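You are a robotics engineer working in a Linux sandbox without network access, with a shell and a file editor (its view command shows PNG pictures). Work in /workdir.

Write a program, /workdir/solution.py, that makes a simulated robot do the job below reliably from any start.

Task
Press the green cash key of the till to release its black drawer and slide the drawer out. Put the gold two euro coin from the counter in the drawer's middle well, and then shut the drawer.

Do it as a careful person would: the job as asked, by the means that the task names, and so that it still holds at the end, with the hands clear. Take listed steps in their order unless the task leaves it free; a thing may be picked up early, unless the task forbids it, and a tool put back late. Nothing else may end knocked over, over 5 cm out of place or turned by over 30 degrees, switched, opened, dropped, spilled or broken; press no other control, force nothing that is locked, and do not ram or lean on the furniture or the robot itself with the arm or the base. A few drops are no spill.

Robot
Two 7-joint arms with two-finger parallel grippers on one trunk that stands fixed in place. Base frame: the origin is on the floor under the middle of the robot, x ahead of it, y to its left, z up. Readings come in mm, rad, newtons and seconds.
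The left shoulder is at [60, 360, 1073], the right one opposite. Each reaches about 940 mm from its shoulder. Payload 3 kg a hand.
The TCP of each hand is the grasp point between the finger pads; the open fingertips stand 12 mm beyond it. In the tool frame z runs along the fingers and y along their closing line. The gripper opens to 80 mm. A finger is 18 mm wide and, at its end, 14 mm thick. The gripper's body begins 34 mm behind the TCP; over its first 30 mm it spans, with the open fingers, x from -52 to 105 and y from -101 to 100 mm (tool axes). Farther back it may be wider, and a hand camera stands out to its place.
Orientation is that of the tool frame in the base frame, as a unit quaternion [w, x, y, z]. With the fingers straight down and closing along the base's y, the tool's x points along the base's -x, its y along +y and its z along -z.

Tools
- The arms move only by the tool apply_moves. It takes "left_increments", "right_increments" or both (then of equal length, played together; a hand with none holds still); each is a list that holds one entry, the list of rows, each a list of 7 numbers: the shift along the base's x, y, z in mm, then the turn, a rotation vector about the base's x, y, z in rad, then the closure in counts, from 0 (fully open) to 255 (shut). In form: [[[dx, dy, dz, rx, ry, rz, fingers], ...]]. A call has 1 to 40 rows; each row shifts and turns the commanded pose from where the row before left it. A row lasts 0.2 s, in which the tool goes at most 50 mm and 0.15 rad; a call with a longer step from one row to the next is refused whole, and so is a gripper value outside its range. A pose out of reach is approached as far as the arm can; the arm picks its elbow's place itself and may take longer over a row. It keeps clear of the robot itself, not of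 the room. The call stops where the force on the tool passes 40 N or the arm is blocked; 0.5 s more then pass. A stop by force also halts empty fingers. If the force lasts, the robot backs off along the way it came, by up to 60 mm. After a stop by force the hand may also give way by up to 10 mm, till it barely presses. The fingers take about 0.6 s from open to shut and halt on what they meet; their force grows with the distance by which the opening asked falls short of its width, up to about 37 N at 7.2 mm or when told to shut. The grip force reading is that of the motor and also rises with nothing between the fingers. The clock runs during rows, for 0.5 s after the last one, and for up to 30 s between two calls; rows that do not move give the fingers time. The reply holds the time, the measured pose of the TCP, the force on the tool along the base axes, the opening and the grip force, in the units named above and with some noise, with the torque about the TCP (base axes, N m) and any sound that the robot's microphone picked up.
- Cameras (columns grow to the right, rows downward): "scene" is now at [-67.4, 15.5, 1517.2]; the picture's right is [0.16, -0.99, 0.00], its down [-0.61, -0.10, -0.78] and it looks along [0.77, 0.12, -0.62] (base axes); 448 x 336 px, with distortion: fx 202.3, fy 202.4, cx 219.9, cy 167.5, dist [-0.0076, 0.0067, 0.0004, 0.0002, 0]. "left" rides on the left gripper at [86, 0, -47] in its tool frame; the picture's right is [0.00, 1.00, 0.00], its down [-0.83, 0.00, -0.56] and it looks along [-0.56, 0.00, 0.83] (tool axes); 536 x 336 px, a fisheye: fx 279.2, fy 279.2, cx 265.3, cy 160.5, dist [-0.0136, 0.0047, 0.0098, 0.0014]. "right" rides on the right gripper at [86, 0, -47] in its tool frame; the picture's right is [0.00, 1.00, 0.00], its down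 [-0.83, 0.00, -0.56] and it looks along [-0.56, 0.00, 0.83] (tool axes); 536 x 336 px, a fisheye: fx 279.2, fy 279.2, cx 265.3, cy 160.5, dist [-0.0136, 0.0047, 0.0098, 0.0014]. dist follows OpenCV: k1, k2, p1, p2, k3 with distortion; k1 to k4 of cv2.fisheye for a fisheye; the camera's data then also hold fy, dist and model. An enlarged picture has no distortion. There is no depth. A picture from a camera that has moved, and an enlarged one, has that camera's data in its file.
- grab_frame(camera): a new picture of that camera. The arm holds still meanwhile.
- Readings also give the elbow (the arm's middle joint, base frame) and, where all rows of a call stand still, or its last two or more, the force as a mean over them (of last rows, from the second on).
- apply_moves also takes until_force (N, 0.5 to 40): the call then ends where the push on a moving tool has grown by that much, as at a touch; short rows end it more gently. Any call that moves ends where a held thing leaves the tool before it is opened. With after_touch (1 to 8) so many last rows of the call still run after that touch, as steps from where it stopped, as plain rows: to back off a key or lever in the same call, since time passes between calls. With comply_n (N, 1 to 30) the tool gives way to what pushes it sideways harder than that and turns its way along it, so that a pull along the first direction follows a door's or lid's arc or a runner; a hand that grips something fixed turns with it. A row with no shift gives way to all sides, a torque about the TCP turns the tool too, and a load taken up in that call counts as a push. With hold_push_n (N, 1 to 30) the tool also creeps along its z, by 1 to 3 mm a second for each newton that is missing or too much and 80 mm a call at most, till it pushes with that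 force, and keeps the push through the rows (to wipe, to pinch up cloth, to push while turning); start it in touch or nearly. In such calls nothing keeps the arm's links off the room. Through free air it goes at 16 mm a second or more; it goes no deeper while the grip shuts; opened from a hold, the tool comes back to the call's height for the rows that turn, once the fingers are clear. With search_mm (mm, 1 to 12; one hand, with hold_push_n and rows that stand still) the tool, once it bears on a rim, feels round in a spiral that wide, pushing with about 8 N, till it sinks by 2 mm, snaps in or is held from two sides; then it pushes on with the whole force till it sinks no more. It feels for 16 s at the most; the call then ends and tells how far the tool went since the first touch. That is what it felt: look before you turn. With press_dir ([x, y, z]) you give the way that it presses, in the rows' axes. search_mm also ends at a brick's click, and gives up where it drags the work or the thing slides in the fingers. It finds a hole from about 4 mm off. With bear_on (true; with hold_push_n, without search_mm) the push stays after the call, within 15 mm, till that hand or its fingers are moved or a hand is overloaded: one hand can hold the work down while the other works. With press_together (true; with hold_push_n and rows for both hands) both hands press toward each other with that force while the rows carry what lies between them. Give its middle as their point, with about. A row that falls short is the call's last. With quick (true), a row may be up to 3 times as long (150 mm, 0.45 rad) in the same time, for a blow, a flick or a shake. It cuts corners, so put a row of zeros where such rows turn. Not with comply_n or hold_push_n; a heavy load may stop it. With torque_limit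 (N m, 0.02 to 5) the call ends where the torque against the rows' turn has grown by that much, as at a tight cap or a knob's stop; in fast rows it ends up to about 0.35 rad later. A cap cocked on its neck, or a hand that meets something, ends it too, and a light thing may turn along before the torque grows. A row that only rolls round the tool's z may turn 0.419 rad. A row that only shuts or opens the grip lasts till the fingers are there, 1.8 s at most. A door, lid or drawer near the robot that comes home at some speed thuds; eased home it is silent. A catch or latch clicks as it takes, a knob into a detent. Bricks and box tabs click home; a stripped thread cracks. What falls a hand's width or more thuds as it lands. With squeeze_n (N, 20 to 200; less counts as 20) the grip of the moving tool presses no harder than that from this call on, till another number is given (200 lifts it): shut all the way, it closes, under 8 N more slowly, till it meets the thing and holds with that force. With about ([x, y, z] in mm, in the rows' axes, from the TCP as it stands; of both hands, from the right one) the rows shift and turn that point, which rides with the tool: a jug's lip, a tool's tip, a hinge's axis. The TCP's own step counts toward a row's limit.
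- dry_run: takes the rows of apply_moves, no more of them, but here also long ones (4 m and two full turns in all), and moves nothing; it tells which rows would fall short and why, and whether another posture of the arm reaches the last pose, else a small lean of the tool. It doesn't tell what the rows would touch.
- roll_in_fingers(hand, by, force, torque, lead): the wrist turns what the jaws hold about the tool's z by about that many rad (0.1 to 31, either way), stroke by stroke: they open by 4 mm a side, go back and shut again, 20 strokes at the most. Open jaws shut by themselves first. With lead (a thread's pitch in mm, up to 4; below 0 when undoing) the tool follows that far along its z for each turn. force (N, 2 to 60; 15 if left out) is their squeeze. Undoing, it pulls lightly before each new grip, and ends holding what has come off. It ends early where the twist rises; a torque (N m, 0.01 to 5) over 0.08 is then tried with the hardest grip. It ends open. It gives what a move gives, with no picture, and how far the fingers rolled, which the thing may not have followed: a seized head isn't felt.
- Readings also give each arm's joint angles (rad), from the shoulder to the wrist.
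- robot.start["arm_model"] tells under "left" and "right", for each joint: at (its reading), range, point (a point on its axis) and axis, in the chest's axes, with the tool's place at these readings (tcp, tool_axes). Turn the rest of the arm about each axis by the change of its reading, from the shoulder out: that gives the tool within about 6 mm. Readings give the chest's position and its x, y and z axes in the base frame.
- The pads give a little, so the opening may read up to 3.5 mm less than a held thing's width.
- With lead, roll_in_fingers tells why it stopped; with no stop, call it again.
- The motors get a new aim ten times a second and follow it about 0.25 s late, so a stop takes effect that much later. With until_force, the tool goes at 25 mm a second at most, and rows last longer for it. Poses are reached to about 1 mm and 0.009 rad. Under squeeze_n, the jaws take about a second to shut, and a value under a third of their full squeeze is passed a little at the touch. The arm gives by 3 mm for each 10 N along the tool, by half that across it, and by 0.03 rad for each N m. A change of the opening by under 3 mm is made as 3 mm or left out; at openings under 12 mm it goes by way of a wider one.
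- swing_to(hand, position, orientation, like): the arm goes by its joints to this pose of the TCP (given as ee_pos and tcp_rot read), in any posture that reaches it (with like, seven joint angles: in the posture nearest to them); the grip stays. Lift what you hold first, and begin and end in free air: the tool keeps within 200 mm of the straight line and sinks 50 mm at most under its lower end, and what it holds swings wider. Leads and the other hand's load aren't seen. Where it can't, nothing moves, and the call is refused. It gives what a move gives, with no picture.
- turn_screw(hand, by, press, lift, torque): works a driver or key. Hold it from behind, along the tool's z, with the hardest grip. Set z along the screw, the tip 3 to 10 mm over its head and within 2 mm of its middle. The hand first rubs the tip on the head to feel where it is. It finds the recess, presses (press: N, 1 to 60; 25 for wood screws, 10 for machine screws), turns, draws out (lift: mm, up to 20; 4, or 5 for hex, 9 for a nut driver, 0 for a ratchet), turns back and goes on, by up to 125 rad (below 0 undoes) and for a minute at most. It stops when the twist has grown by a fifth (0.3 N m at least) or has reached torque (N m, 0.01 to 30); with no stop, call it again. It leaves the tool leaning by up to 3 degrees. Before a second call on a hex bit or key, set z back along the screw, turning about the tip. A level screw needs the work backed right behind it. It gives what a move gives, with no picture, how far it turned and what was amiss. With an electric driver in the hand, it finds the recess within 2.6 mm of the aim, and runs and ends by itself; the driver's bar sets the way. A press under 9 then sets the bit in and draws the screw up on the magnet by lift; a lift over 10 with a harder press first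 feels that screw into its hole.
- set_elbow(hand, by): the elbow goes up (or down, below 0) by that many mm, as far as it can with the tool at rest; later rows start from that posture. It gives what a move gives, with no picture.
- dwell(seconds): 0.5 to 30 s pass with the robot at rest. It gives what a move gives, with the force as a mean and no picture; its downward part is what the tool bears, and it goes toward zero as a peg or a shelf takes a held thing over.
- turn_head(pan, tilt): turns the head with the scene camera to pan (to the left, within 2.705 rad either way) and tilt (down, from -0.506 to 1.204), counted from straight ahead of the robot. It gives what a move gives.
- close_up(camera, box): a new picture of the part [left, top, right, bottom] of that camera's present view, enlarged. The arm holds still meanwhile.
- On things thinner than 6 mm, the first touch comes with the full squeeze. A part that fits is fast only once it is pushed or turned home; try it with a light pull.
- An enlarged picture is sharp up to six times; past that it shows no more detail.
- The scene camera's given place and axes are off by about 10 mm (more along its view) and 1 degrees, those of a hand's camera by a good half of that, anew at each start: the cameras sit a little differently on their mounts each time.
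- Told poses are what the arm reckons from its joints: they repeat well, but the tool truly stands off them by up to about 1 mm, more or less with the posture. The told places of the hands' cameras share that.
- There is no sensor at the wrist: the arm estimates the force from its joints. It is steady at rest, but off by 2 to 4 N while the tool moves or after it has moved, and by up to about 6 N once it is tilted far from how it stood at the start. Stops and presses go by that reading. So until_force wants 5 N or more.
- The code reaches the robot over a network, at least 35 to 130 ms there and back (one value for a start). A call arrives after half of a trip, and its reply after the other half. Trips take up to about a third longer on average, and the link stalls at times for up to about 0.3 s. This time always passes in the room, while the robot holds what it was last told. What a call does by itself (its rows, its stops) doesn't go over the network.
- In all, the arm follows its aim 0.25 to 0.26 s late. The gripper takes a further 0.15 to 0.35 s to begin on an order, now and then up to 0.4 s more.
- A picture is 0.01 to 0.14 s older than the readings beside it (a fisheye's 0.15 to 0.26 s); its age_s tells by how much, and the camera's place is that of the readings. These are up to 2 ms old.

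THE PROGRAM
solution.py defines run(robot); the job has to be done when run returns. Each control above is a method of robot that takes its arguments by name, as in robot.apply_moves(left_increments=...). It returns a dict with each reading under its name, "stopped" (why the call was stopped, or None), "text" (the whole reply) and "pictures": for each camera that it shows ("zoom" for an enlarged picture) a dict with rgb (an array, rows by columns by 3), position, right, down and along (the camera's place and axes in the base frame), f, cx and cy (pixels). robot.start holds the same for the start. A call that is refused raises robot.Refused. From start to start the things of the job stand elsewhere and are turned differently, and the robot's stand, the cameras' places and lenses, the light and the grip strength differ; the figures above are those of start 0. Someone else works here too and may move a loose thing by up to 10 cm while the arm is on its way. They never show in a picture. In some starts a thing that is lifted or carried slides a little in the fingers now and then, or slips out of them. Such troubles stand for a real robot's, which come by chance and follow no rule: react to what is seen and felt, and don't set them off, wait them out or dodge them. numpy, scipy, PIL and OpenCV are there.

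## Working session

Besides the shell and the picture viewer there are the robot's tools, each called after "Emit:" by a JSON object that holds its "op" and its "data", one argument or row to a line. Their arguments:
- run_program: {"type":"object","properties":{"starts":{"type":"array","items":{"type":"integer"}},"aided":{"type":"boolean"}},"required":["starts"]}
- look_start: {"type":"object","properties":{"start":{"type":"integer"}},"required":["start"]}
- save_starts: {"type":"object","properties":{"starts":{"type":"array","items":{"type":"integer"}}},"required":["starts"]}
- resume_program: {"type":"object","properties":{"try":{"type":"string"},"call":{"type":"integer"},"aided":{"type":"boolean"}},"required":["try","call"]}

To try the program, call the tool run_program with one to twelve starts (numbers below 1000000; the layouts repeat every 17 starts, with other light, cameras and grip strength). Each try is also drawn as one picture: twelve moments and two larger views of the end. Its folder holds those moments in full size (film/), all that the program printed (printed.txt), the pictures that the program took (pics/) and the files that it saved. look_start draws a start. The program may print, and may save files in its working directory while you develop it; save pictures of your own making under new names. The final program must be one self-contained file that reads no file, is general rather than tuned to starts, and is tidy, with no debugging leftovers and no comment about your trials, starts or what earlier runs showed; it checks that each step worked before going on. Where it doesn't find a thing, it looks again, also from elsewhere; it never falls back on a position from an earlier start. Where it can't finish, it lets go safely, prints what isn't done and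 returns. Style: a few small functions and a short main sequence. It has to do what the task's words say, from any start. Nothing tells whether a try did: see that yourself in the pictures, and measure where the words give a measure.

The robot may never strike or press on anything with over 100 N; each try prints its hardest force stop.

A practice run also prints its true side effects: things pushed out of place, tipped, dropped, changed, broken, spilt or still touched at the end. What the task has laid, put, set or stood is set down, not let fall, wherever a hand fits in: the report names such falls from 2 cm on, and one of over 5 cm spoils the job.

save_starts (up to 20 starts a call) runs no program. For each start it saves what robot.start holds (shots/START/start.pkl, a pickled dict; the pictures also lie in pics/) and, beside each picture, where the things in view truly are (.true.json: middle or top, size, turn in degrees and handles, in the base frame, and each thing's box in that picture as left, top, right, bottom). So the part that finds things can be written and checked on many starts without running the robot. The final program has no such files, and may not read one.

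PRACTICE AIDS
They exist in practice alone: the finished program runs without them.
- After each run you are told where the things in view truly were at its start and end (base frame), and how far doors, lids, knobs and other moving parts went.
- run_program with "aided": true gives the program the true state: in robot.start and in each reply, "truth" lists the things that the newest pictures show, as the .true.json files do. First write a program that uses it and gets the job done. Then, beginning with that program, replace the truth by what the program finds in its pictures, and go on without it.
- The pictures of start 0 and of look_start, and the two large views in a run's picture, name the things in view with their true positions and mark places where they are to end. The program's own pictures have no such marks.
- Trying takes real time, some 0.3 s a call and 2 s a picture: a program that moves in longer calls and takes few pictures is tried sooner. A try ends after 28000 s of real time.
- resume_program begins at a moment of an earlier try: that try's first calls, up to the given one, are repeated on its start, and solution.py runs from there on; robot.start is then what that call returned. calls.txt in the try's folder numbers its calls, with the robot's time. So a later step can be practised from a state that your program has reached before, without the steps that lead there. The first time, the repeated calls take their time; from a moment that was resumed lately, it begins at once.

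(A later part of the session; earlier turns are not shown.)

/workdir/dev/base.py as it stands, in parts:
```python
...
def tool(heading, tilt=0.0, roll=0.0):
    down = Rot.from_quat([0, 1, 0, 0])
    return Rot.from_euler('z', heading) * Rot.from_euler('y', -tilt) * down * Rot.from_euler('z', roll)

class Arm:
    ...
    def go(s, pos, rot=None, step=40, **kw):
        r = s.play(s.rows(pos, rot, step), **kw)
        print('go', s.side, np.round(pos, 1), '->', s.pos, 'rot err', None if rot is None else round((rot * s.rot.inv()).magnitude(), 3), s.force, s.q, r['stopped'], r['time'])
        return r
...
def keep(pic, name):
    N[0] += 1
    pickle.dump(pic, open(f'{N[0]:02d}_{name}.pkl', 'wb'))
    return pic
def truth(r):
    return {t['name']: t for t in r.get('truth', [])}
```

Emit:
{"op": "run_program", "data": {
  "starts": [0],
  "aided": true
}}

```text
start 0: the program ran to its end; ended at 14 s after 18 calls; force stops 0; side effects: none; picture: runs/002_start0/film.png
truly, at the start (base frame, mm): cash key middle [891.0, -8.0, 994.0], slid to -0.0 (shut 0.0, open 4.0); cash drawer middle [905.0, 109.0, 884.0], slid to 0.0 (shut 0.0, open 220.0); two euro coin middle [366.0, 51.0, 851.0], turned -86.0 degrees; screw cap middle [568.0, 516.0, 1010.0], turned -86.0 degrees; drum tap middle [910.0, 425.0, 1160.0], turned to 0.0 degrees (shut 0.0, open 90.0); card reader five key middle [523.0, 297.0, 881.0], slid to -0.0 (shut 0.0, open 2.0); card reader enter key middle [494.0, 274.0, 875.0], slid to -0.0 (shut 0.0, open 2.0); card reader middle [563.0, 305.0, 876.0], turned -78.0 degrees; card reader cancel key middle [488.0, 306.0, 875.0], slid to -0.0 (shut 0.0, open 2.0)
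truly, at the end (base frame, mm): cash key middle [891.0, -8.0, 994.0], slid to -0.0 (shut 0.0, open 4.0); cash drawer middle [905.0, 109.0, 884.0], slid to 0.0 (shut 0.0, open 220.0); two euro coin middle [366.0, 51.0, 851.0], turned -86.0 degrees; dip dish middle [464.0, 8.0, 865.0], turned -86.0 degrees; bank card middle [433.0, 156.0, 850.0], turned -74.0 degrees; desk bell middle [363.0, 301.0, 881.0], turned -86.0 degrees; card reader enter key middle [494.0, 274.0, 875.0], slid to -0.0 (shut 0.0, open 2.0); card reader cancel key middle [488.0, 306.0, 875.0], slid to -0.0 (shut 0.0, open 2.0); card reader five key middle [523.0, 297.0, 881.0], slid to -0.0 (shut 0.0, open 2.0); screw cap middle [568.0, 516.0, 1010.0], turned -86.0 degrees; card reader middle [563.0, 305.0, 876.0], turned -78.0 degrees; drum tap middle [910.0, 425.0, 1160.0], turned to 0.0 degrees (shut 0.0, open 90.0)
truly, parts that move: cash key slides from 0 (shut) to 4 (open) mm: -0 at the start, -0 to -0 on the way, -0 at the end; cash drawer slides from 0 (shut) to 220 (open) mm: 0 at the start, 0 to 0 on the way, 0 at the end; drum tap turns from 0 (shut) to 90 (open) degrees: 0 at the start, 0 to 0 on the way, 0 at the end; card reader five key slides from 0 (shut) to 2 (open) mm: -0 at the start, -0 to -0 on the way, -0 at the end; card reader enter key slides from 0 (shut) to 2 (open) mm: -0 at the start, -0 to -0 on the way, -0 at the end; card reader cancel key slides from 0 (shut) to 2 (open) mm: -0 at the start, -0 to -0 on the way, -0 at the end; double zero key slides from 0 (shut) to 4 (open) mm: -0 at the start, -0 to -0 on the way, -0 at the end; zero key slides from 0 (shut) to 4 (open) mm: -0 at the start, -0 to -0 on the way, -0 at the end
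.028, 0.712, 2.152, 0.017, 1.016, 0.871] None 9.0
go right [366  51 930] -> [367.2  51.6 930.8] rot err 0.007 [ 1.4  1.4 -0.6] [0.216, 0.14, 0.71, 2.335, -0.133, 0.705, 1.025] None 10.4
go right [ 366   51 1100] -> [ 365.8   50.8 1101. ] rot err None [ 0.5  0.4 -1. ] [0.204, -0.168, 0.691, 2.138, 0.124, 1.136, 0.838] None 14.0
{'stopped': None, 'text': 'every row is in reach', 'every row is in reach': '', 'truth': [{'name': 'cash key', 'centre': [891.0, -8.0, 994.0], 'handles': [[891.0, -8.0, 998.0]], 'moves': 'slides', 'axis': [0.0, 0.0, -1.0], 'now': -0.0, 'shut_open': [0.0, 4.0]}, {'name': 'cash drawer', 'centre': [905.0, 109.0, 884.0], 'handles': [[775.0, 100.0, 916.0]], 'moves': 'slides', 'axis': [-1.0, -0.07, 0.0], 'now': 0.0, 'shut_open': [0.0, 220.0]}, {'name': 'two euro coin', 'centre': [366.0, 51.0, 851.0], 'size': [26.0, 26.0, 2.0], 'yaw': -86.0, 'tilt': 0, 'foot_top_z': [850.0, 852.0]}, {'name': 'middle coin well', 'top': [849.0, 105.0, 864.0], 'size': [92.0, 92.0], 'yaw': -86.0}, {'name': 'dip dish', 'centre': [464.0, 8.0, 865.0], 'size': [85.0, 83.0, 30.0], 'yaw': -86.0, 'tilt': 0, 'foot_top_z': [850.0, 880.0]}, {'name': 'bank card', 'centre': [433.0, 156.0, 850.0], 'size': [86.0, 54.0, 1.0], 'yaw': -74.0, 'tilt': 0, 'foot_top_z': [850.0, 851.0]}, {'name': 'desk bell', 'centre': [363.0, 301.0, 881.0], 'size': [85.0, 85.0, 62.0], 'yaw': -86.0, 'tilt': 0, 'foot_top_z': [850.0, 912.0]}, {'name': 'card reader enter key', 'centre': [494.0, 274.0, 875.0], 'handles': [[494.0, 274.0, 876.0]], 'moves': 'slides', 'axis': [0.18, 0.04, -0.98], 'now': -0.0, 'shut_open': [0.0, 2.0]}, {'name': 'card reader cancel key', 'centre': [488.0, 306.0, 875.0], 'handles': [[487.0, 306.0, 876.0]], 'moves': 'slides', 'axis': [0.18, 0.04, -0.98], 'now': -0.0, 'shut_open': [0.0, 2.0]},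 {'name': 'card reader five key', 'centre': [523.0, 297.0, 881.0], 'handles': [[522.0, 297.0, 882.0]], 'moves': 'slides', 'axis': [0.18, 0.04, -0.98], 'now': -0.0, 'shut_open': [0.0, 2.0]}, {'name': 'screw cap', 'centre': [568.0, 516.0, 1010.0], 'size': [32.0, 32.0, 17.0], 'yaw': -86.0, 'tilt': 0, 'foot_top_z': [1001.0, 1018.0]}, {'name': 'card reader', 'centre': [563.0, 305.0, 876.0], 'size': [80.0, 170.0, 53.0], 'yaw': -78.0, 'tilt': 0, 'foot_top_z': [850.0, 903.0]}, {'name': 'drum tap', 'centre': [910.0, 425.0, 1160.0], 'handles': [[911.0, 409.0, 1161.0]], 'moves': 'turns', 'axis': [0.0, 0.0, -1.0], 'pivot': [908.0, 450.0, 1151.0], 'now': 0.0, 'shut_open': [0.0, 90.0]}], 'pictures': {}}
```

```bash
cd /workdir/runs/002_start0; ls . pics film; cat calls.txt | cut -c1-200; tail -n +2 printed.txt | cut -c1-400
```

```text
.:
01_a.pkl
02_b.pkl
03_bz.pkl
04_c.pkl
05_d.pkl
06_e.pkl
calls.txt
film
film.png
pics
printed.txt
solution.py

film:
00_0s.png
01_0s.png
02_6s.png
03_6s.png
04_6s.png
05_6s.png
06_12s.png
07_12s.png
08_12s.png
09_12s.png
10_14s.png
11_14s.png

pics:
000_left.json
000_left.png
000_right.json
000_right.png
000_scene.json
000_scene.png
001_zoom.json
001_zoom.png
002_zoom.json
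002_zoom.png
004_right.json
004_right.png
006_right.json
006_right.png
007_zoom.json
007_zoom.png
010_right.json
010_right.png
013_right.json
013_right.png
016_right.json
016_right.png
017_zoom.json
017_zoom.png
018_zoom.json
018_zoom.png
1 0.1 s close_up
2 0.2 s close_up
3 2.4 s apply_moves
4 2.5 s grab_frame
5 3.8 s apply_moves
6 3.9 s grab_frame
7 4.0 s close_up
8 6.3 s apply_moves
9 6.4 s grab_frame
10 9.0 s apply_moves
11 10.4 s apply_moves
12 10.5 s grab_frame
13 12.1 s apply_moves
14 12.2 s grab_frame
15 12.3 s close_up
16 12.4 s close_up
17 14.0 s apply_moves
18 14.1 s dry_run
3.70 times; it has an f, cx and cy of its own
{'position': array([ -67.4,   15.5, 1517.2]), 'right': array([ 0.1583, -0.9874,  0.    ]), 'down': array([-0.6142, -0.0984, -0.783 ]), 'along': array([ 0.7731,  0.1239, -0.622 ]), 'f': 747.5, 'cx': 168.1, 'cy': 286.5, 'age_s': 0.055} (333, 448, 3)
go right [ 650   40 1150] -> [ 649.5   39.8 1150.1] rot err 0.002 [-0.1  0.4 -0.3] [0.483, 0.471, 0.175, 1.239, -0.136, 1.356, 0.592] None 2.4
time: 2.4
left_ee_pos: [557.9, 244.4, 1300.3]
left_tcp_rot: [0.0, 0.0, 1.0, 0.0]
left_force: [0.1, 3.1, -1.2]
left_moment: [-0.27, -0.04, 0.1]
left_gripper_width: 79.9
left_gripper_force: 0.0
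left_joint angles: [0.154, -0.112, 0.068, 1.607, 0.007, 1.646, 0.222]
left_elbow: [104.9, 347.0, 1396.0]
right_ee_pos: [649.5, 39.8, 1150.1]
right_tcp_rot: [0.05, -0.034, 0.998, 0.002]
right_force: [-0.1, 0.4, -0.3]
right_moment: [0.0, 0.05, -0.08]
right_gripper_width: 79.9
right_gripper_force: 0.0
right_joint angles: [0.483, 0.471, 0.175, 1.239, -0.136, 1.356, 0.592]
right_elbow: [243.9, -246.8, 1318.0]
right joints allow a turn about the tool's z of: [1.571, -4.363]
chest position: [-0.4, -0.0, 1073.0]
chest axes: [[1.0, 0.0, 0.0004], [0.0, 1.0, 0.0002], [-0.0004, -0.0002, 1.0]]
head pan, tilt: [0.159, 0.672] []
taken
go right [ 690   60 1050] -> [ 690.1   60.3 1049.6] rot err 0.004 [ 0.9  0.5 -0.6] [0.531, 0.525, 0.112, 1.475, -0.307, 0.864, 0.716] None 3.8
{'position': array([ 592.5,   53.6, 1064.7]), 'right': array([-0.0706,  0.9975,  0.0041]), 'down': array([0.5836, 0.0379, 0.8111]), 'along': array([ 0.809 ,  0.0596, -0.5848]), 'f': 401.4, 'cx': 302.0, 'cy': 190.9, 'age_s': 0.204} (536, 536, 3)
go right [ 680 -200 1050] -> [ 680.1 -199.3 1050.8] rot err 0.006 [ 0.2 -0.3  0.2] [-0.178, 0.157, 0.405, 2.066, 0.468, 0.581, -1.044] None 6.3
go right [ 400   51 1050] -> [ 399.    50.  1049.2] rot err 0.007 [1.4 0.1 0. ] [0.164, -0.028, 0.712, 2.152, 0.017, 1.016, 0.871] None 9.0
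go right [366  51 930] -> [367.2  51.6 930.8] rot err 0.007 [ 1.4  1.4 -0.6] [0.216, 0.14, 0.71, 2.335, -0.133, 0.705, 1.025] None 10.4
go right [ 366   51 1100] -> [ 365.8   50.8 1101. ] rot err None [ 0.5  0.4 -1. ] [0.204, -0.168, 0.691, 2.138, 0.124, 1.136, 0.838] None 14.0
{'stopped': None, 'text': 'every row is in reach', 'every row is in reach': '', 'truth': [{'name': 'cash key', 'centre': [891.0, -8.0, 994.0], 'handles': [[891.0, -8.0, 998.0]], 'moves': 'slides', 'axis': [0.0, 0.0, -1.0], 'now': -0.0, 'shut_open': [0.0, 4.0]}, {'name': 'cash drawer', 'centre': [905.0, 109.0, 884.0], 'handles': [[775.0, 100.0, 916.0]], 'moves': 'slides', 'axis': [-1.0, -0.07, 0.0]
```

View /workdir/runs/002_start0/film.png

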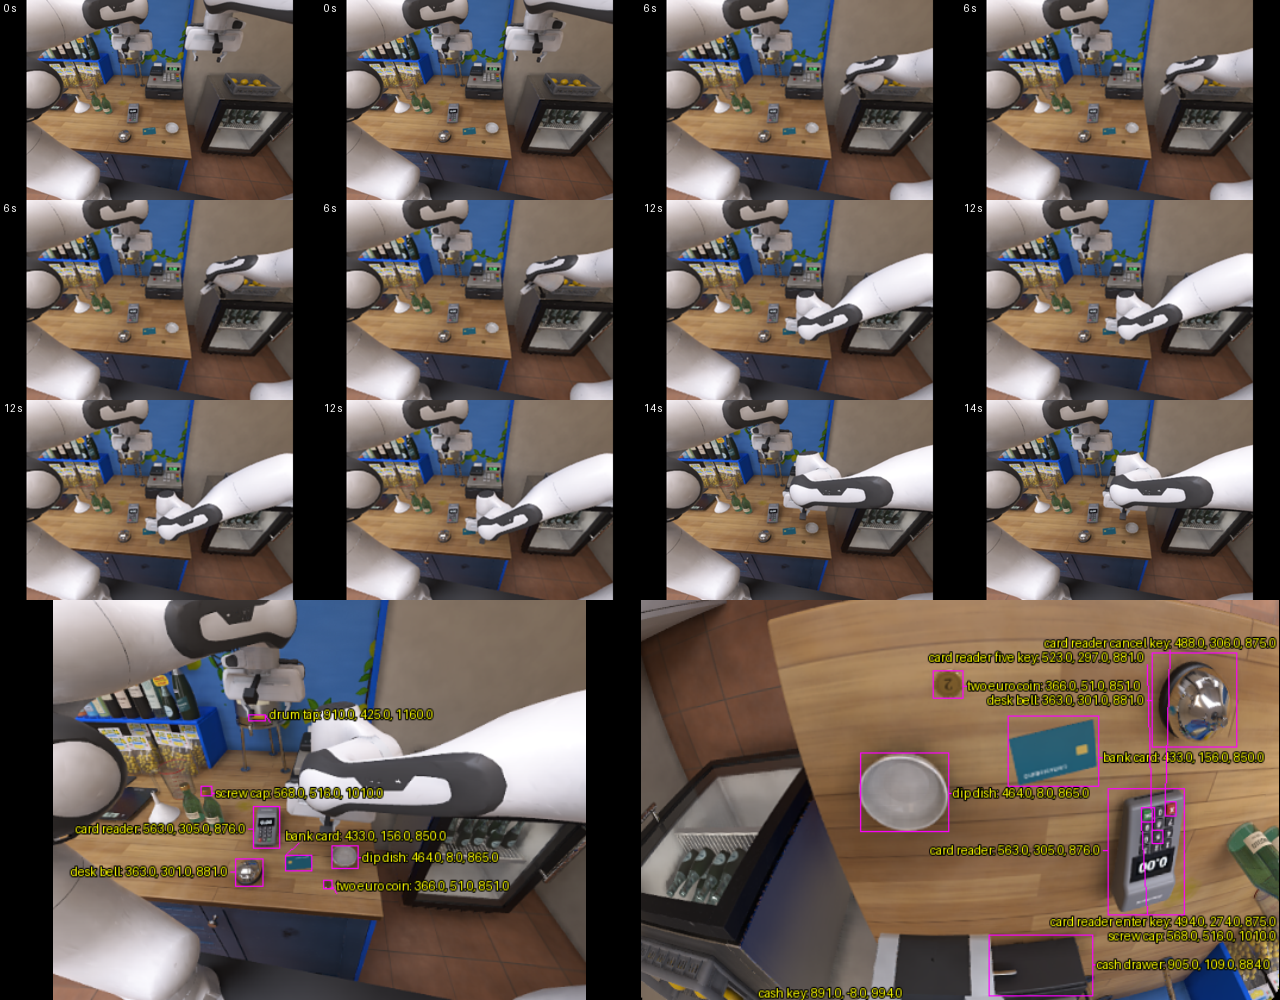

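```bash
cd /workdir; cat > dev/mont.py <<'E'
import sys,cv2,numpy as np
out,cols,scale=sys.argv[1],int(sys.argv[2]),float(sys.argv[3])
ims=[]
for f in sys.argv[4:]:
    im=cv2.imread(f); im=cv2.resize(im,None,fx=scale,fy=scale,interpolation=cv2.INTER_CUBIC if scale>1 else cv2.INTER_AREA)
    cv2.putText(im,'/'.join(f.replace('runs/','').replace('pics/','').split('/')[-2:])[:-4],(4,14),0,0.45,(0,255,255),1); ims.append(im)
H=max(i.shape[0] for i in ims);W=max(i.shape[1] for i in ims)
ims=[cv2.copyMakeBorder(i,0,H-i.shape[0],0,W-i.shape[1],0) for i in ims]
while len(ims)%cols: ims.append(ims[0]*0)
cv2.imwrite(out,np.vstack([np.hstack(ims[i:i+cols]) for i in range(0,len(ims),cols)]))
E
P=runs/002_start0/pics; python3 dev/mont.py pics/a.png 3 1.1 $P/001_zoom.png $P/004_right.png $P/006_right.png $P/007_zoom.png $P/010_right.png $P/013_right.png $P/016_right.png $P/017_zoom.png $P/018_zoom.png
```

```text
(no output)
```

View /workdir/pics/a.png

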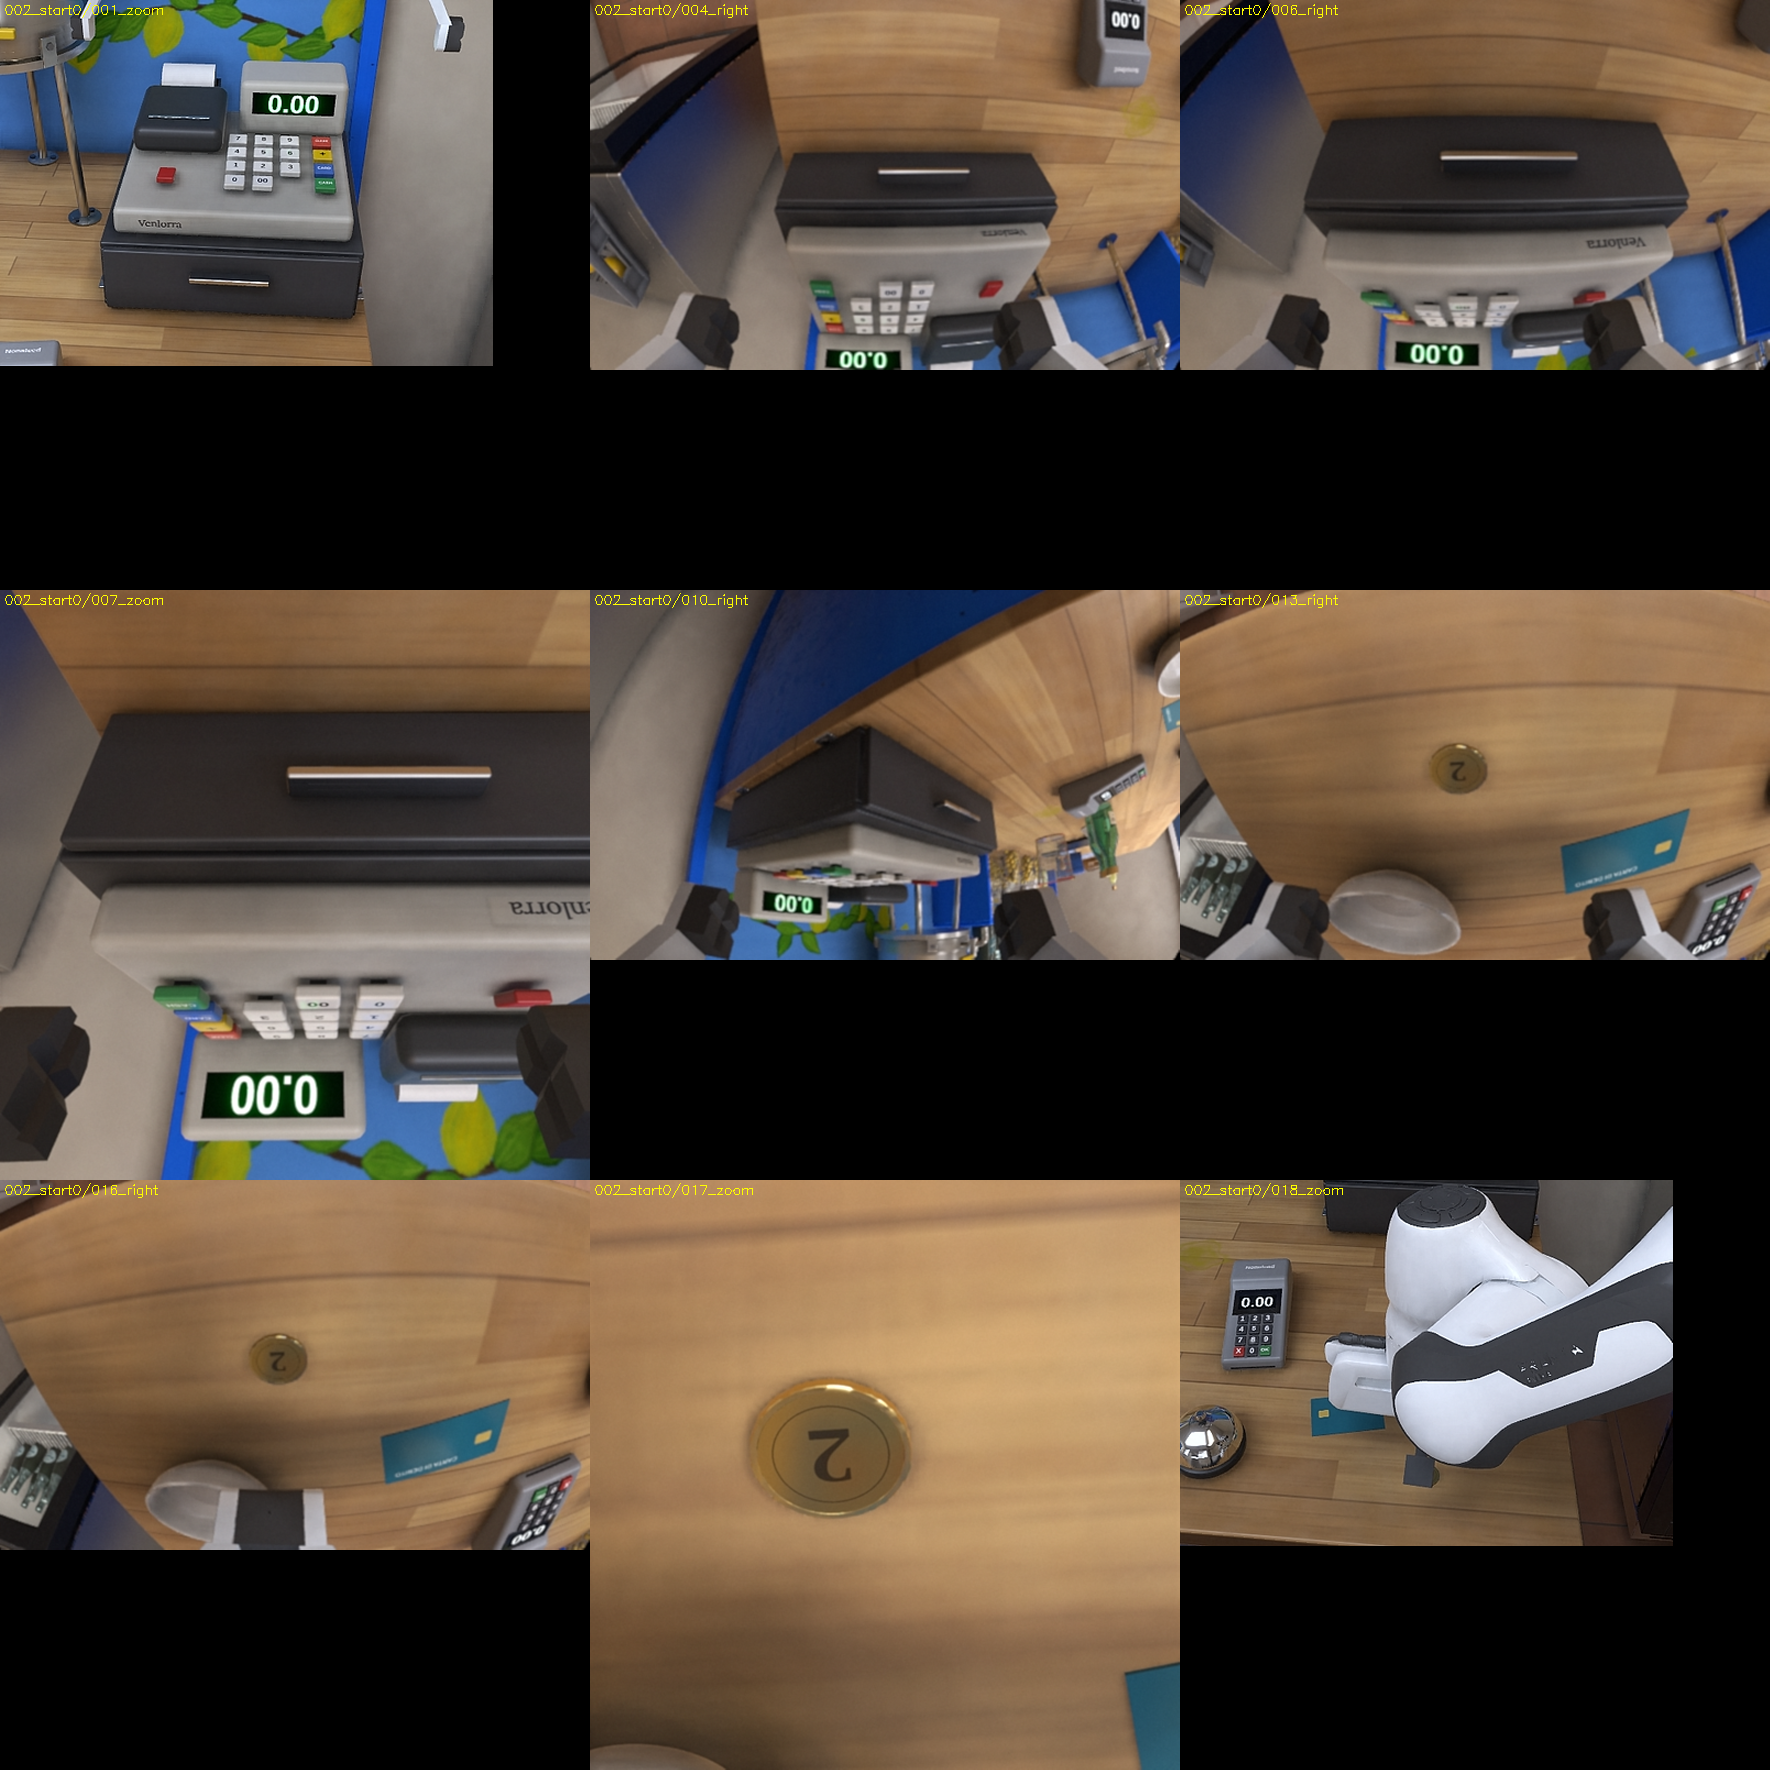

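```bash
cd /workdir; cat > dev/cam.py <<'E'
import numpy as np, cv2, json, pickle
def load(f):
    p=json.load(open(f[:-4]+'.json')); p={k:(np.array(v) if isinstance(v,list) else v) for k,v in p.items()}
    p['rgb']=cv2.imread(f)[...,::-1].copy(); return p
def project(p,X):
    X=np.asarray(X,float); c=(X-p['position'])@np.array([p['right'],p['down'],p['along']]).T
    x,y,z=c[...,0],c[...,1],c[...,2]
    if p.get('model')=='fisheye':
        r=np.hypot(x,y)+1e-9; t=np.arctan2(r,z); k=p['dist']; s=t*(1+k[0]*t**2+k[1]*t**4+k[2]*t**6+k[3]*t**8)/r
        x,y=x*s,y*s
    else:
        x,y=x/z,y/z
        if 'dist' in p:
            k=p['dist']; r2=x*x+y*y; s=1+k[0]*r2+k[1]*r2*r2+k[4]*r2**3
            x,y=x*s+2*k[2]*x*y+k[3]*(r2+2*x*x),y*s+k[2]*(r2+2*y*y)+2*k[3]*x*y
    return np.stack([p['cx']+p['f']*x,p['cy']+p.get('fy',p['f'])*y],-1)
def ray(p,uv):
    K=np.array([[p['f'],0,p['cx']],[0,p.get('fy',p['f']),p['cy']],[0,0,1]]); uv=np.array(uv,float).reshape(-1,1,2)
    if p.get('model')=='fisheye': n=cv2.fisheye.undistortPoints(uv,K,np.array(p['dist'],float))
    else: n=cv2.undistortPoints(uv,K,np.array(p.get('dist',np.zeros(5)),float))
    d=np.c_[n.reshape(-1,2),np.ones(len(n))]@np.array([p['right'],p['down'],p['along']]); return (d/np.linalg.norm(d,axis=1)[:,None]).squeeze()
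def tri(obs):
    A=np.zeros((3,3));b=np.zeros(3)
    for p,uv in obs:
        d=ray(p,uv);M=np.eye(3)-np.outer(d,d);A+=M;b+=M@p['position']
    X=np.linalg.solve(A,b); return X,[np.round(project(p,X)-uv,1) for p,uv in obs]
def ortho(p,o,a,b,ra,rb,res):
    A,B=np.meshgrid(np.arange(*ra,res),np.arange(*rb,res)); X=np.array(o)+A[...,None]*a+B[...,None]*b
    m=project(p,X).astype(np.float32); return cv2.remap(p['rgb'],m[...,0],m[...,1],cv2.INTER_CUBIC)
E
cat > /tmp/t.py <<'E'
import sys; sys.path.insert(0,'dev')
from cam import *
P='runs/002_start0/pics/'
a,b,c,z=[load(P+n+'.png') for n in('004_right','006_right','010_right','007_zoom')]
ims=[]
for p,box in((a,(160,130,440,330)),(b,(100,100,480,330)),(c,(110,110,390,310))):
    im=p['rgb'][box[1]:box[3],box[0]:box[2]]; im=(255*(im/255)**0.6).astype(np.uint8)
    im=cv2.resize(im,None,fx=3,fy=3,interpolation=cv2.INTER_CUBIC); ims.append(cv2.copyMakeBorder(im,0,700-im.shape[0],0,1140-im.shape[1],0))
cv2.imwrite('pics/a.png',np.vstack([ims[2][:600,:840],ims[0][:600,:840]])[...,::-1])
for p in(a,b,c): print(project(p,[[891,-8,998],[775,100,916]]))
E
python3 /tmp/t.py
```

```text
[[216.84690675 256.59724291]
 [305.17284657 155.61611201]]
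[[188.45918002 269.8921957 ]
 [303.60640818 146.21048577]]
[[230.83865388 252.40728737]
 [338.61319333 198.6117805 ]]
```

View /workdir/pics/a.png

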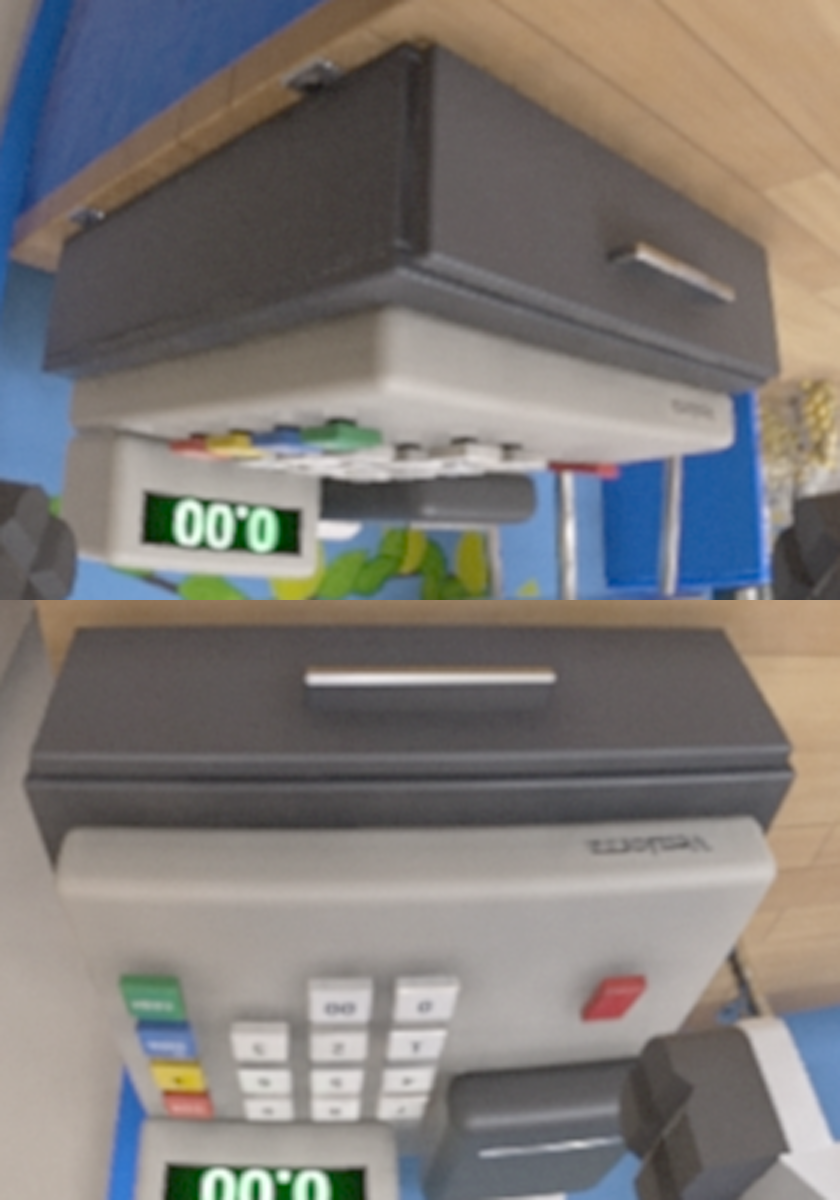

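```bash
cd /workdir; cat > dev/e2.py <<'E'
def run(robot):
    R = Arm(robot, 'right')
    T = truth(robot.start)
    key = np.array(T['cash key']['handles'][0]); H = np.array(T['cash drawer']['handles'][0])
    ax = -np.array(T['cash drawer']['axis']); yaw = np.arctan2(ax[1], ax[0]); M = Rot.from_euler('z', yaw)
    W = lambda u, v, z: H * [1, 1, 0] + M.apply([u, v, z])
    def shot(n):
        keep(robot.grab_frame(camera='right')['pictures']['right'], n)
    R.grip = 255
    R.go(W(-120, -60, 1180), tool(yaw, 0.3)); shot('a')
    R.go(W(-60, -60, 1130), tool(yaw + .2, 0.5, -1.5)); shot('b')
    R.go(W(-20, -80, 1130), tool(yaw + .2, 0.7, -3.0)); shot('c')
    rot = tool(yaw + .2, 0.8, np.pi)
    tip = rot.apply([-9, 0, 12])
    R.go(key - tip + [-30, 0, 90], rot); shot('d')
    R.go(key - tip + [0, 0, 20], rot); shot('e')
    r = R.go(key - tip + [0, 0, -7], rot, step=2, until_force=12); print(r['text']); shot('f')
    print(truth(robot.grab_frame(camera='scene')))
    r = R.go(key - tip + [0, 0, 20], rot); print(r['text'])
    R.go(W(-20, -80, 1130), tool(yaw + .2, 0.7, -3.0)); shot('g')
    R.go(W(-60, -60, 1130), tool(yaw + .2, 0.5, -1.5)); shot('h')
    R.go(W(-120, -60, 1180), tool(yaw, 0.3)); shot('i')
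    R.go(W(-60, -0, 1050), tool(yaw, 0.1)); shot('j')
    R.go(W(-60, -200, 1000), tool(yaw + 1.2, 0.3)); shot('k')
E
cat dev/base.py dev/e2.py > solution.py
```

```text
(no output)
```

Emit:
{"op": "run_program", "data": {
  "starts": [0],
  "aided": true
}}

```text
start 0: the program ran to its end; ended at 34 s after 24 calls; force stops 0; side effects: none; picture: runs/003_start0/film.png
truly, at the start (base frame, mm): cash key middle [891.0, -8.0, 994.0], slid to -0.0 (shut 0.0, open 4.0); cash drawer middle [905.0, 109.0, 884.0], slid to 0.0 (shut 0.0, open 220.0); two euro coin middle [366.0, 51.0, 851.0], turned -86.0 degrees; screw cap middle [568.0, 516.0, 1010.0], turned -86.0 degrees; drum tap middle [910.0, 425.0, 1160.0], turned to 0.0 degrees (shut 0.0, open 90.0); card reader five key middle [523.0, 297.0, 881.0], slid to -0.0 (shut 0.0, open 2.0); card reader enter key middle [494.0, 274.0, 875.0], slid to -0.0 (shut 0.0, open 2.0); card reader middle [563.0, 305.0, 876.0], turned -78.0 degrees; card reader cancel key middle [488.0, 306.0, 875.0], slid to -0.0 (shut 0.0, open 2.0)
truly, at the end (base frame, mm): cash key middle [891.0, -8.0, 994.0], slid to -0.0 (shut 0.0, open 4.0); cash drawer middle [905.0, 109.0, 884.0], slid to 0.0 (shut 0.0, open 220.0); two euro coin middle [366.0, 51.0, 851.0], turned -86.0 degrees; card key middle [931.0, -5.0, 994.0], slid to -0.0 (shut 0.0, open 4.0); double zero key middle [885.0, 72.0, 994.0], slid to -0.0 (shut 0.0, open 4.0); three key middle [928.0, 39.0, 994.0], slid to -0.0 (shut 0.0, open 4.0); zero key middle [883.0, 108.0, 994.0], slid to -0.0 (shut 0.0, open 4.0); plus key middle [971.0, -2.0, 994.0], slid to -0.0 (shut 0.0, open 4.0); two key middle [925.0, 75.0, 994.0], slid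 to -0.0 (shut 0.0, open 4.0); six key middle [968.0, 42.0, 994.0], slid to -0.0 (shut 0.0, open 4.0); one key middle [923.0, 111.0, 994.0], slid to -0.0 (shut 0.0, open 4.0); five key middle [965.0, 78.0, 994.0], slid to -0.0 (shut 0.0, open 4.0); clear key middle [1011.0, 1.0, 994.0], slid to -0.0 (shut 0.0, open 4.0); nine key middle [1008.0, 44.0, 994.0], slid to -0.0 (shut 0.0, open 4.0); four key middle [963.0, 113.0, 994.0], slid to -0.0 (shut 0.0, open 4.0); dip dish middle [464.0, 8.0, 865.0], turned -86.0 degrees
truly, parts that move: cash key slides from 0 (shut) to 4 (open) mm: -0 at the start, -0 to 4 on the way, -0 at the end; cash drawer slides from 0 (shut) to 220 (open) mm: 0 at the start, 0 to 0 on the way, 0 at the end; drum tap turns from 0 (shut) to 90 (open) degrees: 0 at the start, 0 to 0 on the way, 0 at the end; card reader five key slides from 0 (shut) to 2 (open) mm: -0 at the start, -0 to -0 on the way, -0 at the end; card reader enter key slides from 0 (shut) to 2 (open) mm: -0 at the start, -0 to -0 on the way, -0 at the end; card reader cancel key slides from 0 (shut) to 2 (open) mm: -0 at the start, -0 to -0 on the way, -0 at the end; double zero key slides from 0 (shut) to 4 (open) mm: -0 at the start, -0 to -0 on the way, -0 at the end; zero key slides from 0 (shut) to 4 (open) mm: -0 at the start, -0 to -0 on the way, -0 at the end
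, 0.0, -1.0], 'now': -0.0, 'shut_open': [0.0, 4.0]}, 'one key': {'name': 'one key', 'centre': [923.0, 111.0, 994.0], 'handles': [[923.0, 111.0, 998.0]], 'moves': 'slides', 'axis': [0.0, 0.0, -1.0], 'now': -0.0, 'shut_open': [0.0, 4.0]}, 'nine key': {'name': 'nine key', 'centre': [1008.0, 44.0, 994.0], 'handles': [[1008.0, 44.0, 998.0]], 'moves': 'slides', 'axis': [0.0, 0.0, -1.0], 'now': -0.0, 'shut_open': [0.0, 4.0]}, 'four key': {'name': 'four key', 'centre': [963.0, 113.0, 994.0], 'handles': [[963.0, 113.0, 998.0]], 'moves': 'slides', 'axis': [0.0, 0.0, -1.0], 'now': -0.0, 'shut_open': [0.0, 4.0]}, 'eight key': {'name': 'eight key', 'centre': [1005.0, 80.0, 994.0], 'handles': [[1005.0, 80.0, 998.0]], 'moves': 'slides', 'axis': [0.0, 0.0, -1.0], 'now': -0.0, 'shut_open': [0.0, 4.0]}}
go right [ 888.7   -8.6 1032.8] -> [ 888.9   -8.7 1029.6] rot err 0.005 [ 0.1  0.7 -0.3] [0.164, 1.012, 0.422, 0.963, -0.785, 0.487, -2.592] None 19.2
time: 19.2
left_ee_pos: [558.3, 244.6, 1300.2]
left_tcp_rot: [0.0, 0.0, 1.0, 0.0]
left_force: [-0.2, 1.3, -0.8]
left_moment: [-0.23, -0.04, 0.07]
left_gripper_width: 79.9
left_gripper_force: 0.1
left_joint angles: [0.154, -0.112, 0.068, 1.607, 0.007, 1.646, 0.222]
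left_elbow: [104.9, 347.0, 1396.0]
right_ee_pos: [888.9, -8.7, 1029.6]
right_tcp_rot: [-0.052, 0.914, 0.123, 0.384]
right_force: [0.1, 0.7, -0.3]
right_moment: [-0.09, 0.03, -0.1]
right_gripper_width: 0.0
right_gripper_force: 28.6
right_joint angles: [0.164, 1.012, 0.422, 0.963, -0.785, 0.487, -2.592]
right_elbow: [358.0, -276.1, 1175.9]
right joints allow a turn about the tool's z of: [5.236, -1.047]
chest position: [-0.1, 0.2, 1073.0]
chest axes: [[1.0, 0.0, 0.0001], [0.0, 1.0, 0.0], [-0.0001, 0.0, 1.0]]
head pan, tilt: [0.159, 0.672]
go right [ 760.6   18.8 1130. ] -> [ 761.    19.5 1130.5] rot err 0.004 [ 0.1 -0.3 -0.8] [0.108, 0.518, 0.494, 1.492, -0.7, 0.576, -2.334] None 21.6
go right [ 719.3   36.  1130. ] -> [ 720.    36.5 1130.7] rot err 0.008 [ 1.  -0.4 -1.4] [0.286, 0.454, 0.342, 1.477, -0.405, 0.782, -0.984] None 25.1
go right [ 659.5   31.8 1180. ] -> [ 658.9   31.7 1179.6] rot err 0.008 [-0.1 -0.1  0. ] [0.492, 0.353, 0.15, 1.395, -0.222, 1.152, 0.618] None 29.0
go right [ 715.1   95.8 1050. ] -> [ 715.4   95.5 1051.3] rot err 0.005 [0.6 1.  0.8] [0.559, 0.946, 0.152, 0.693, -0.18, 1.424, 0.59] None 30.5
go right [ 729.1 -103.7 1000. ] -> [ 729.  -102.5  998.8] rot err 0.008 [ 0.   0.8 -1.3] [-0.07, 0.539, 0.469, 1.627, 0.002, 0.841, -0.946] None 33.4
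```

```bash
cd /workdir; P=runs/003_start0; grep -E '^go|sound|click|heard|right_force|touch' $P/printed.txt | cut -c1-220; ls $P/pics/*.png; python3 dev/mont.py pics/a.png 3 1 $(ls $P/pics/*.png | tail -n +4)
```

```text
go right [ 659.5   31.8 1180. ] -> [ 659.7   30.5 1181. ] rot err 0.005 [ 1.   0.9 -2.1] [0.473, 0.353, 0.175, 1.393, -0.243, 1.155, 0.634] None 3.0
go right [ 719.3   36.  1130. ] -> [ 719.5   37.1 1129.8] rot err 0.013 [ 0.   0.  -0.7] [0.271, 0.461, 0.363, 1.468, -0.41, 0.796, -0.993] None 7.4
go right [ 760.6   18.8 1130. ] -> [ 761.1   20.1 1129.6] rot err 0.004 [-0.3 -0.2  1. ] [0.099, 0.522, 0.504, 1.494, -0.71, 0.572, -2.323] None 10.7
go right [ 858.7   -8.6 1102.8] -> [ 858.2   -9.1 1103. ] rot err 0.004 [ 0.9  1.9 -0.4] [0.115, 0.808, 0.466, 1.147, -0.771, 0.522, -2.562] None 12.8
go right [ 888.7   -8.6 1032.8] -> [ 888.9   -9.  1032.4] rot err 0.007 [ 0.1  0.4 -0.8] [0.159, 1.009, 0.429, 0.97, -0.787, 0.478, -2.599] None 14.6
go right [ 888.7   -8.6 1005.8] -> [ 889.1   -9.9 1008.8] rot err 0.007 [0.5 1.1 5.3] [0.169, 1.031, 0.398, 0.979, -0.808, 0.44, -2.559] None 18.1
right_force: [0.5, 1.1, 5.3]
heard: click
go right [ 888.7   -8.6 1032.8] -> [ 888.9   -8.7 1029.6] rot err 0.005 [ 0.1  0.7 -0.3] [0.164, 1.012, 0.422, 0.963, -0.785, 0.487, -2.592] None 19.2
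right_force: [0.1, 0.7, -0.3]
go right [ 760.6   18.8 1130. ] -> [ 761.    19.5 1130.5] rot err 0.004 [ 0.1 -0.3 -0.8] [0.108, 0.518, 0.494, 1.492, -0.7, 0.576, -2.334] None 21.6
go right [ 719.3   36.  1130. ] -> [ 720.    36.5 1130.7] rot err 0.008 [ 1.  -0.4 -1.4] [0.286, 0.454, 0.342, 1.477, -0.405, 0.782, -0.984] None 25.1
go right [ 659.5   31.8 1180. ] -> [ 658.9   31.7 1179.6] rot err 0.008 [-0.1 -0.1  0. ] [0.492, 0.353, 0.15, 1.395, -0.222, 1.152, 0.618] None 29.0
go right [ 715.1   95.8 1050. ] -> [ 715.4   95.5 1051.3] rot err 0.005 [0.6 1.  0.8] [0.559, 0.946, 0.152, 0.693, -0.18, 1.424, 0.59] None 30.5
go right [ 729.1 -103.7 1000. ] -> [ 729.  -102.5  998.8] rot err 0.008 [ 0.   0.8 -1.3] [-0.07, 0.539, 0.469, 1.627, 0.002, 0.841, -0.946] None 33.4
runs/003_start0/pics/000_left.png
runs/003_start0/pics/000_right.png
runs/003_start0/pics/000_scene.png
runs/003_start0/pics/002_right.png
runs/003_start0/pics/005_right.png
runs/003_start0/pics/007_right.png
runs/003_start0/pics/010_right.png
runs/003_start0/pics/012_right.png
runs/003_start0/pics/015_right.png
runs/003_start0/pics/016_scene.png
runs/003_start0/pics/019_right.png
runs/003_start0/pics/022_right.png
runs/003_start0/pics/024_right.png
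runs/003_start0/pics/027_right.png
runs/003_start0/pics/029_right.png
```

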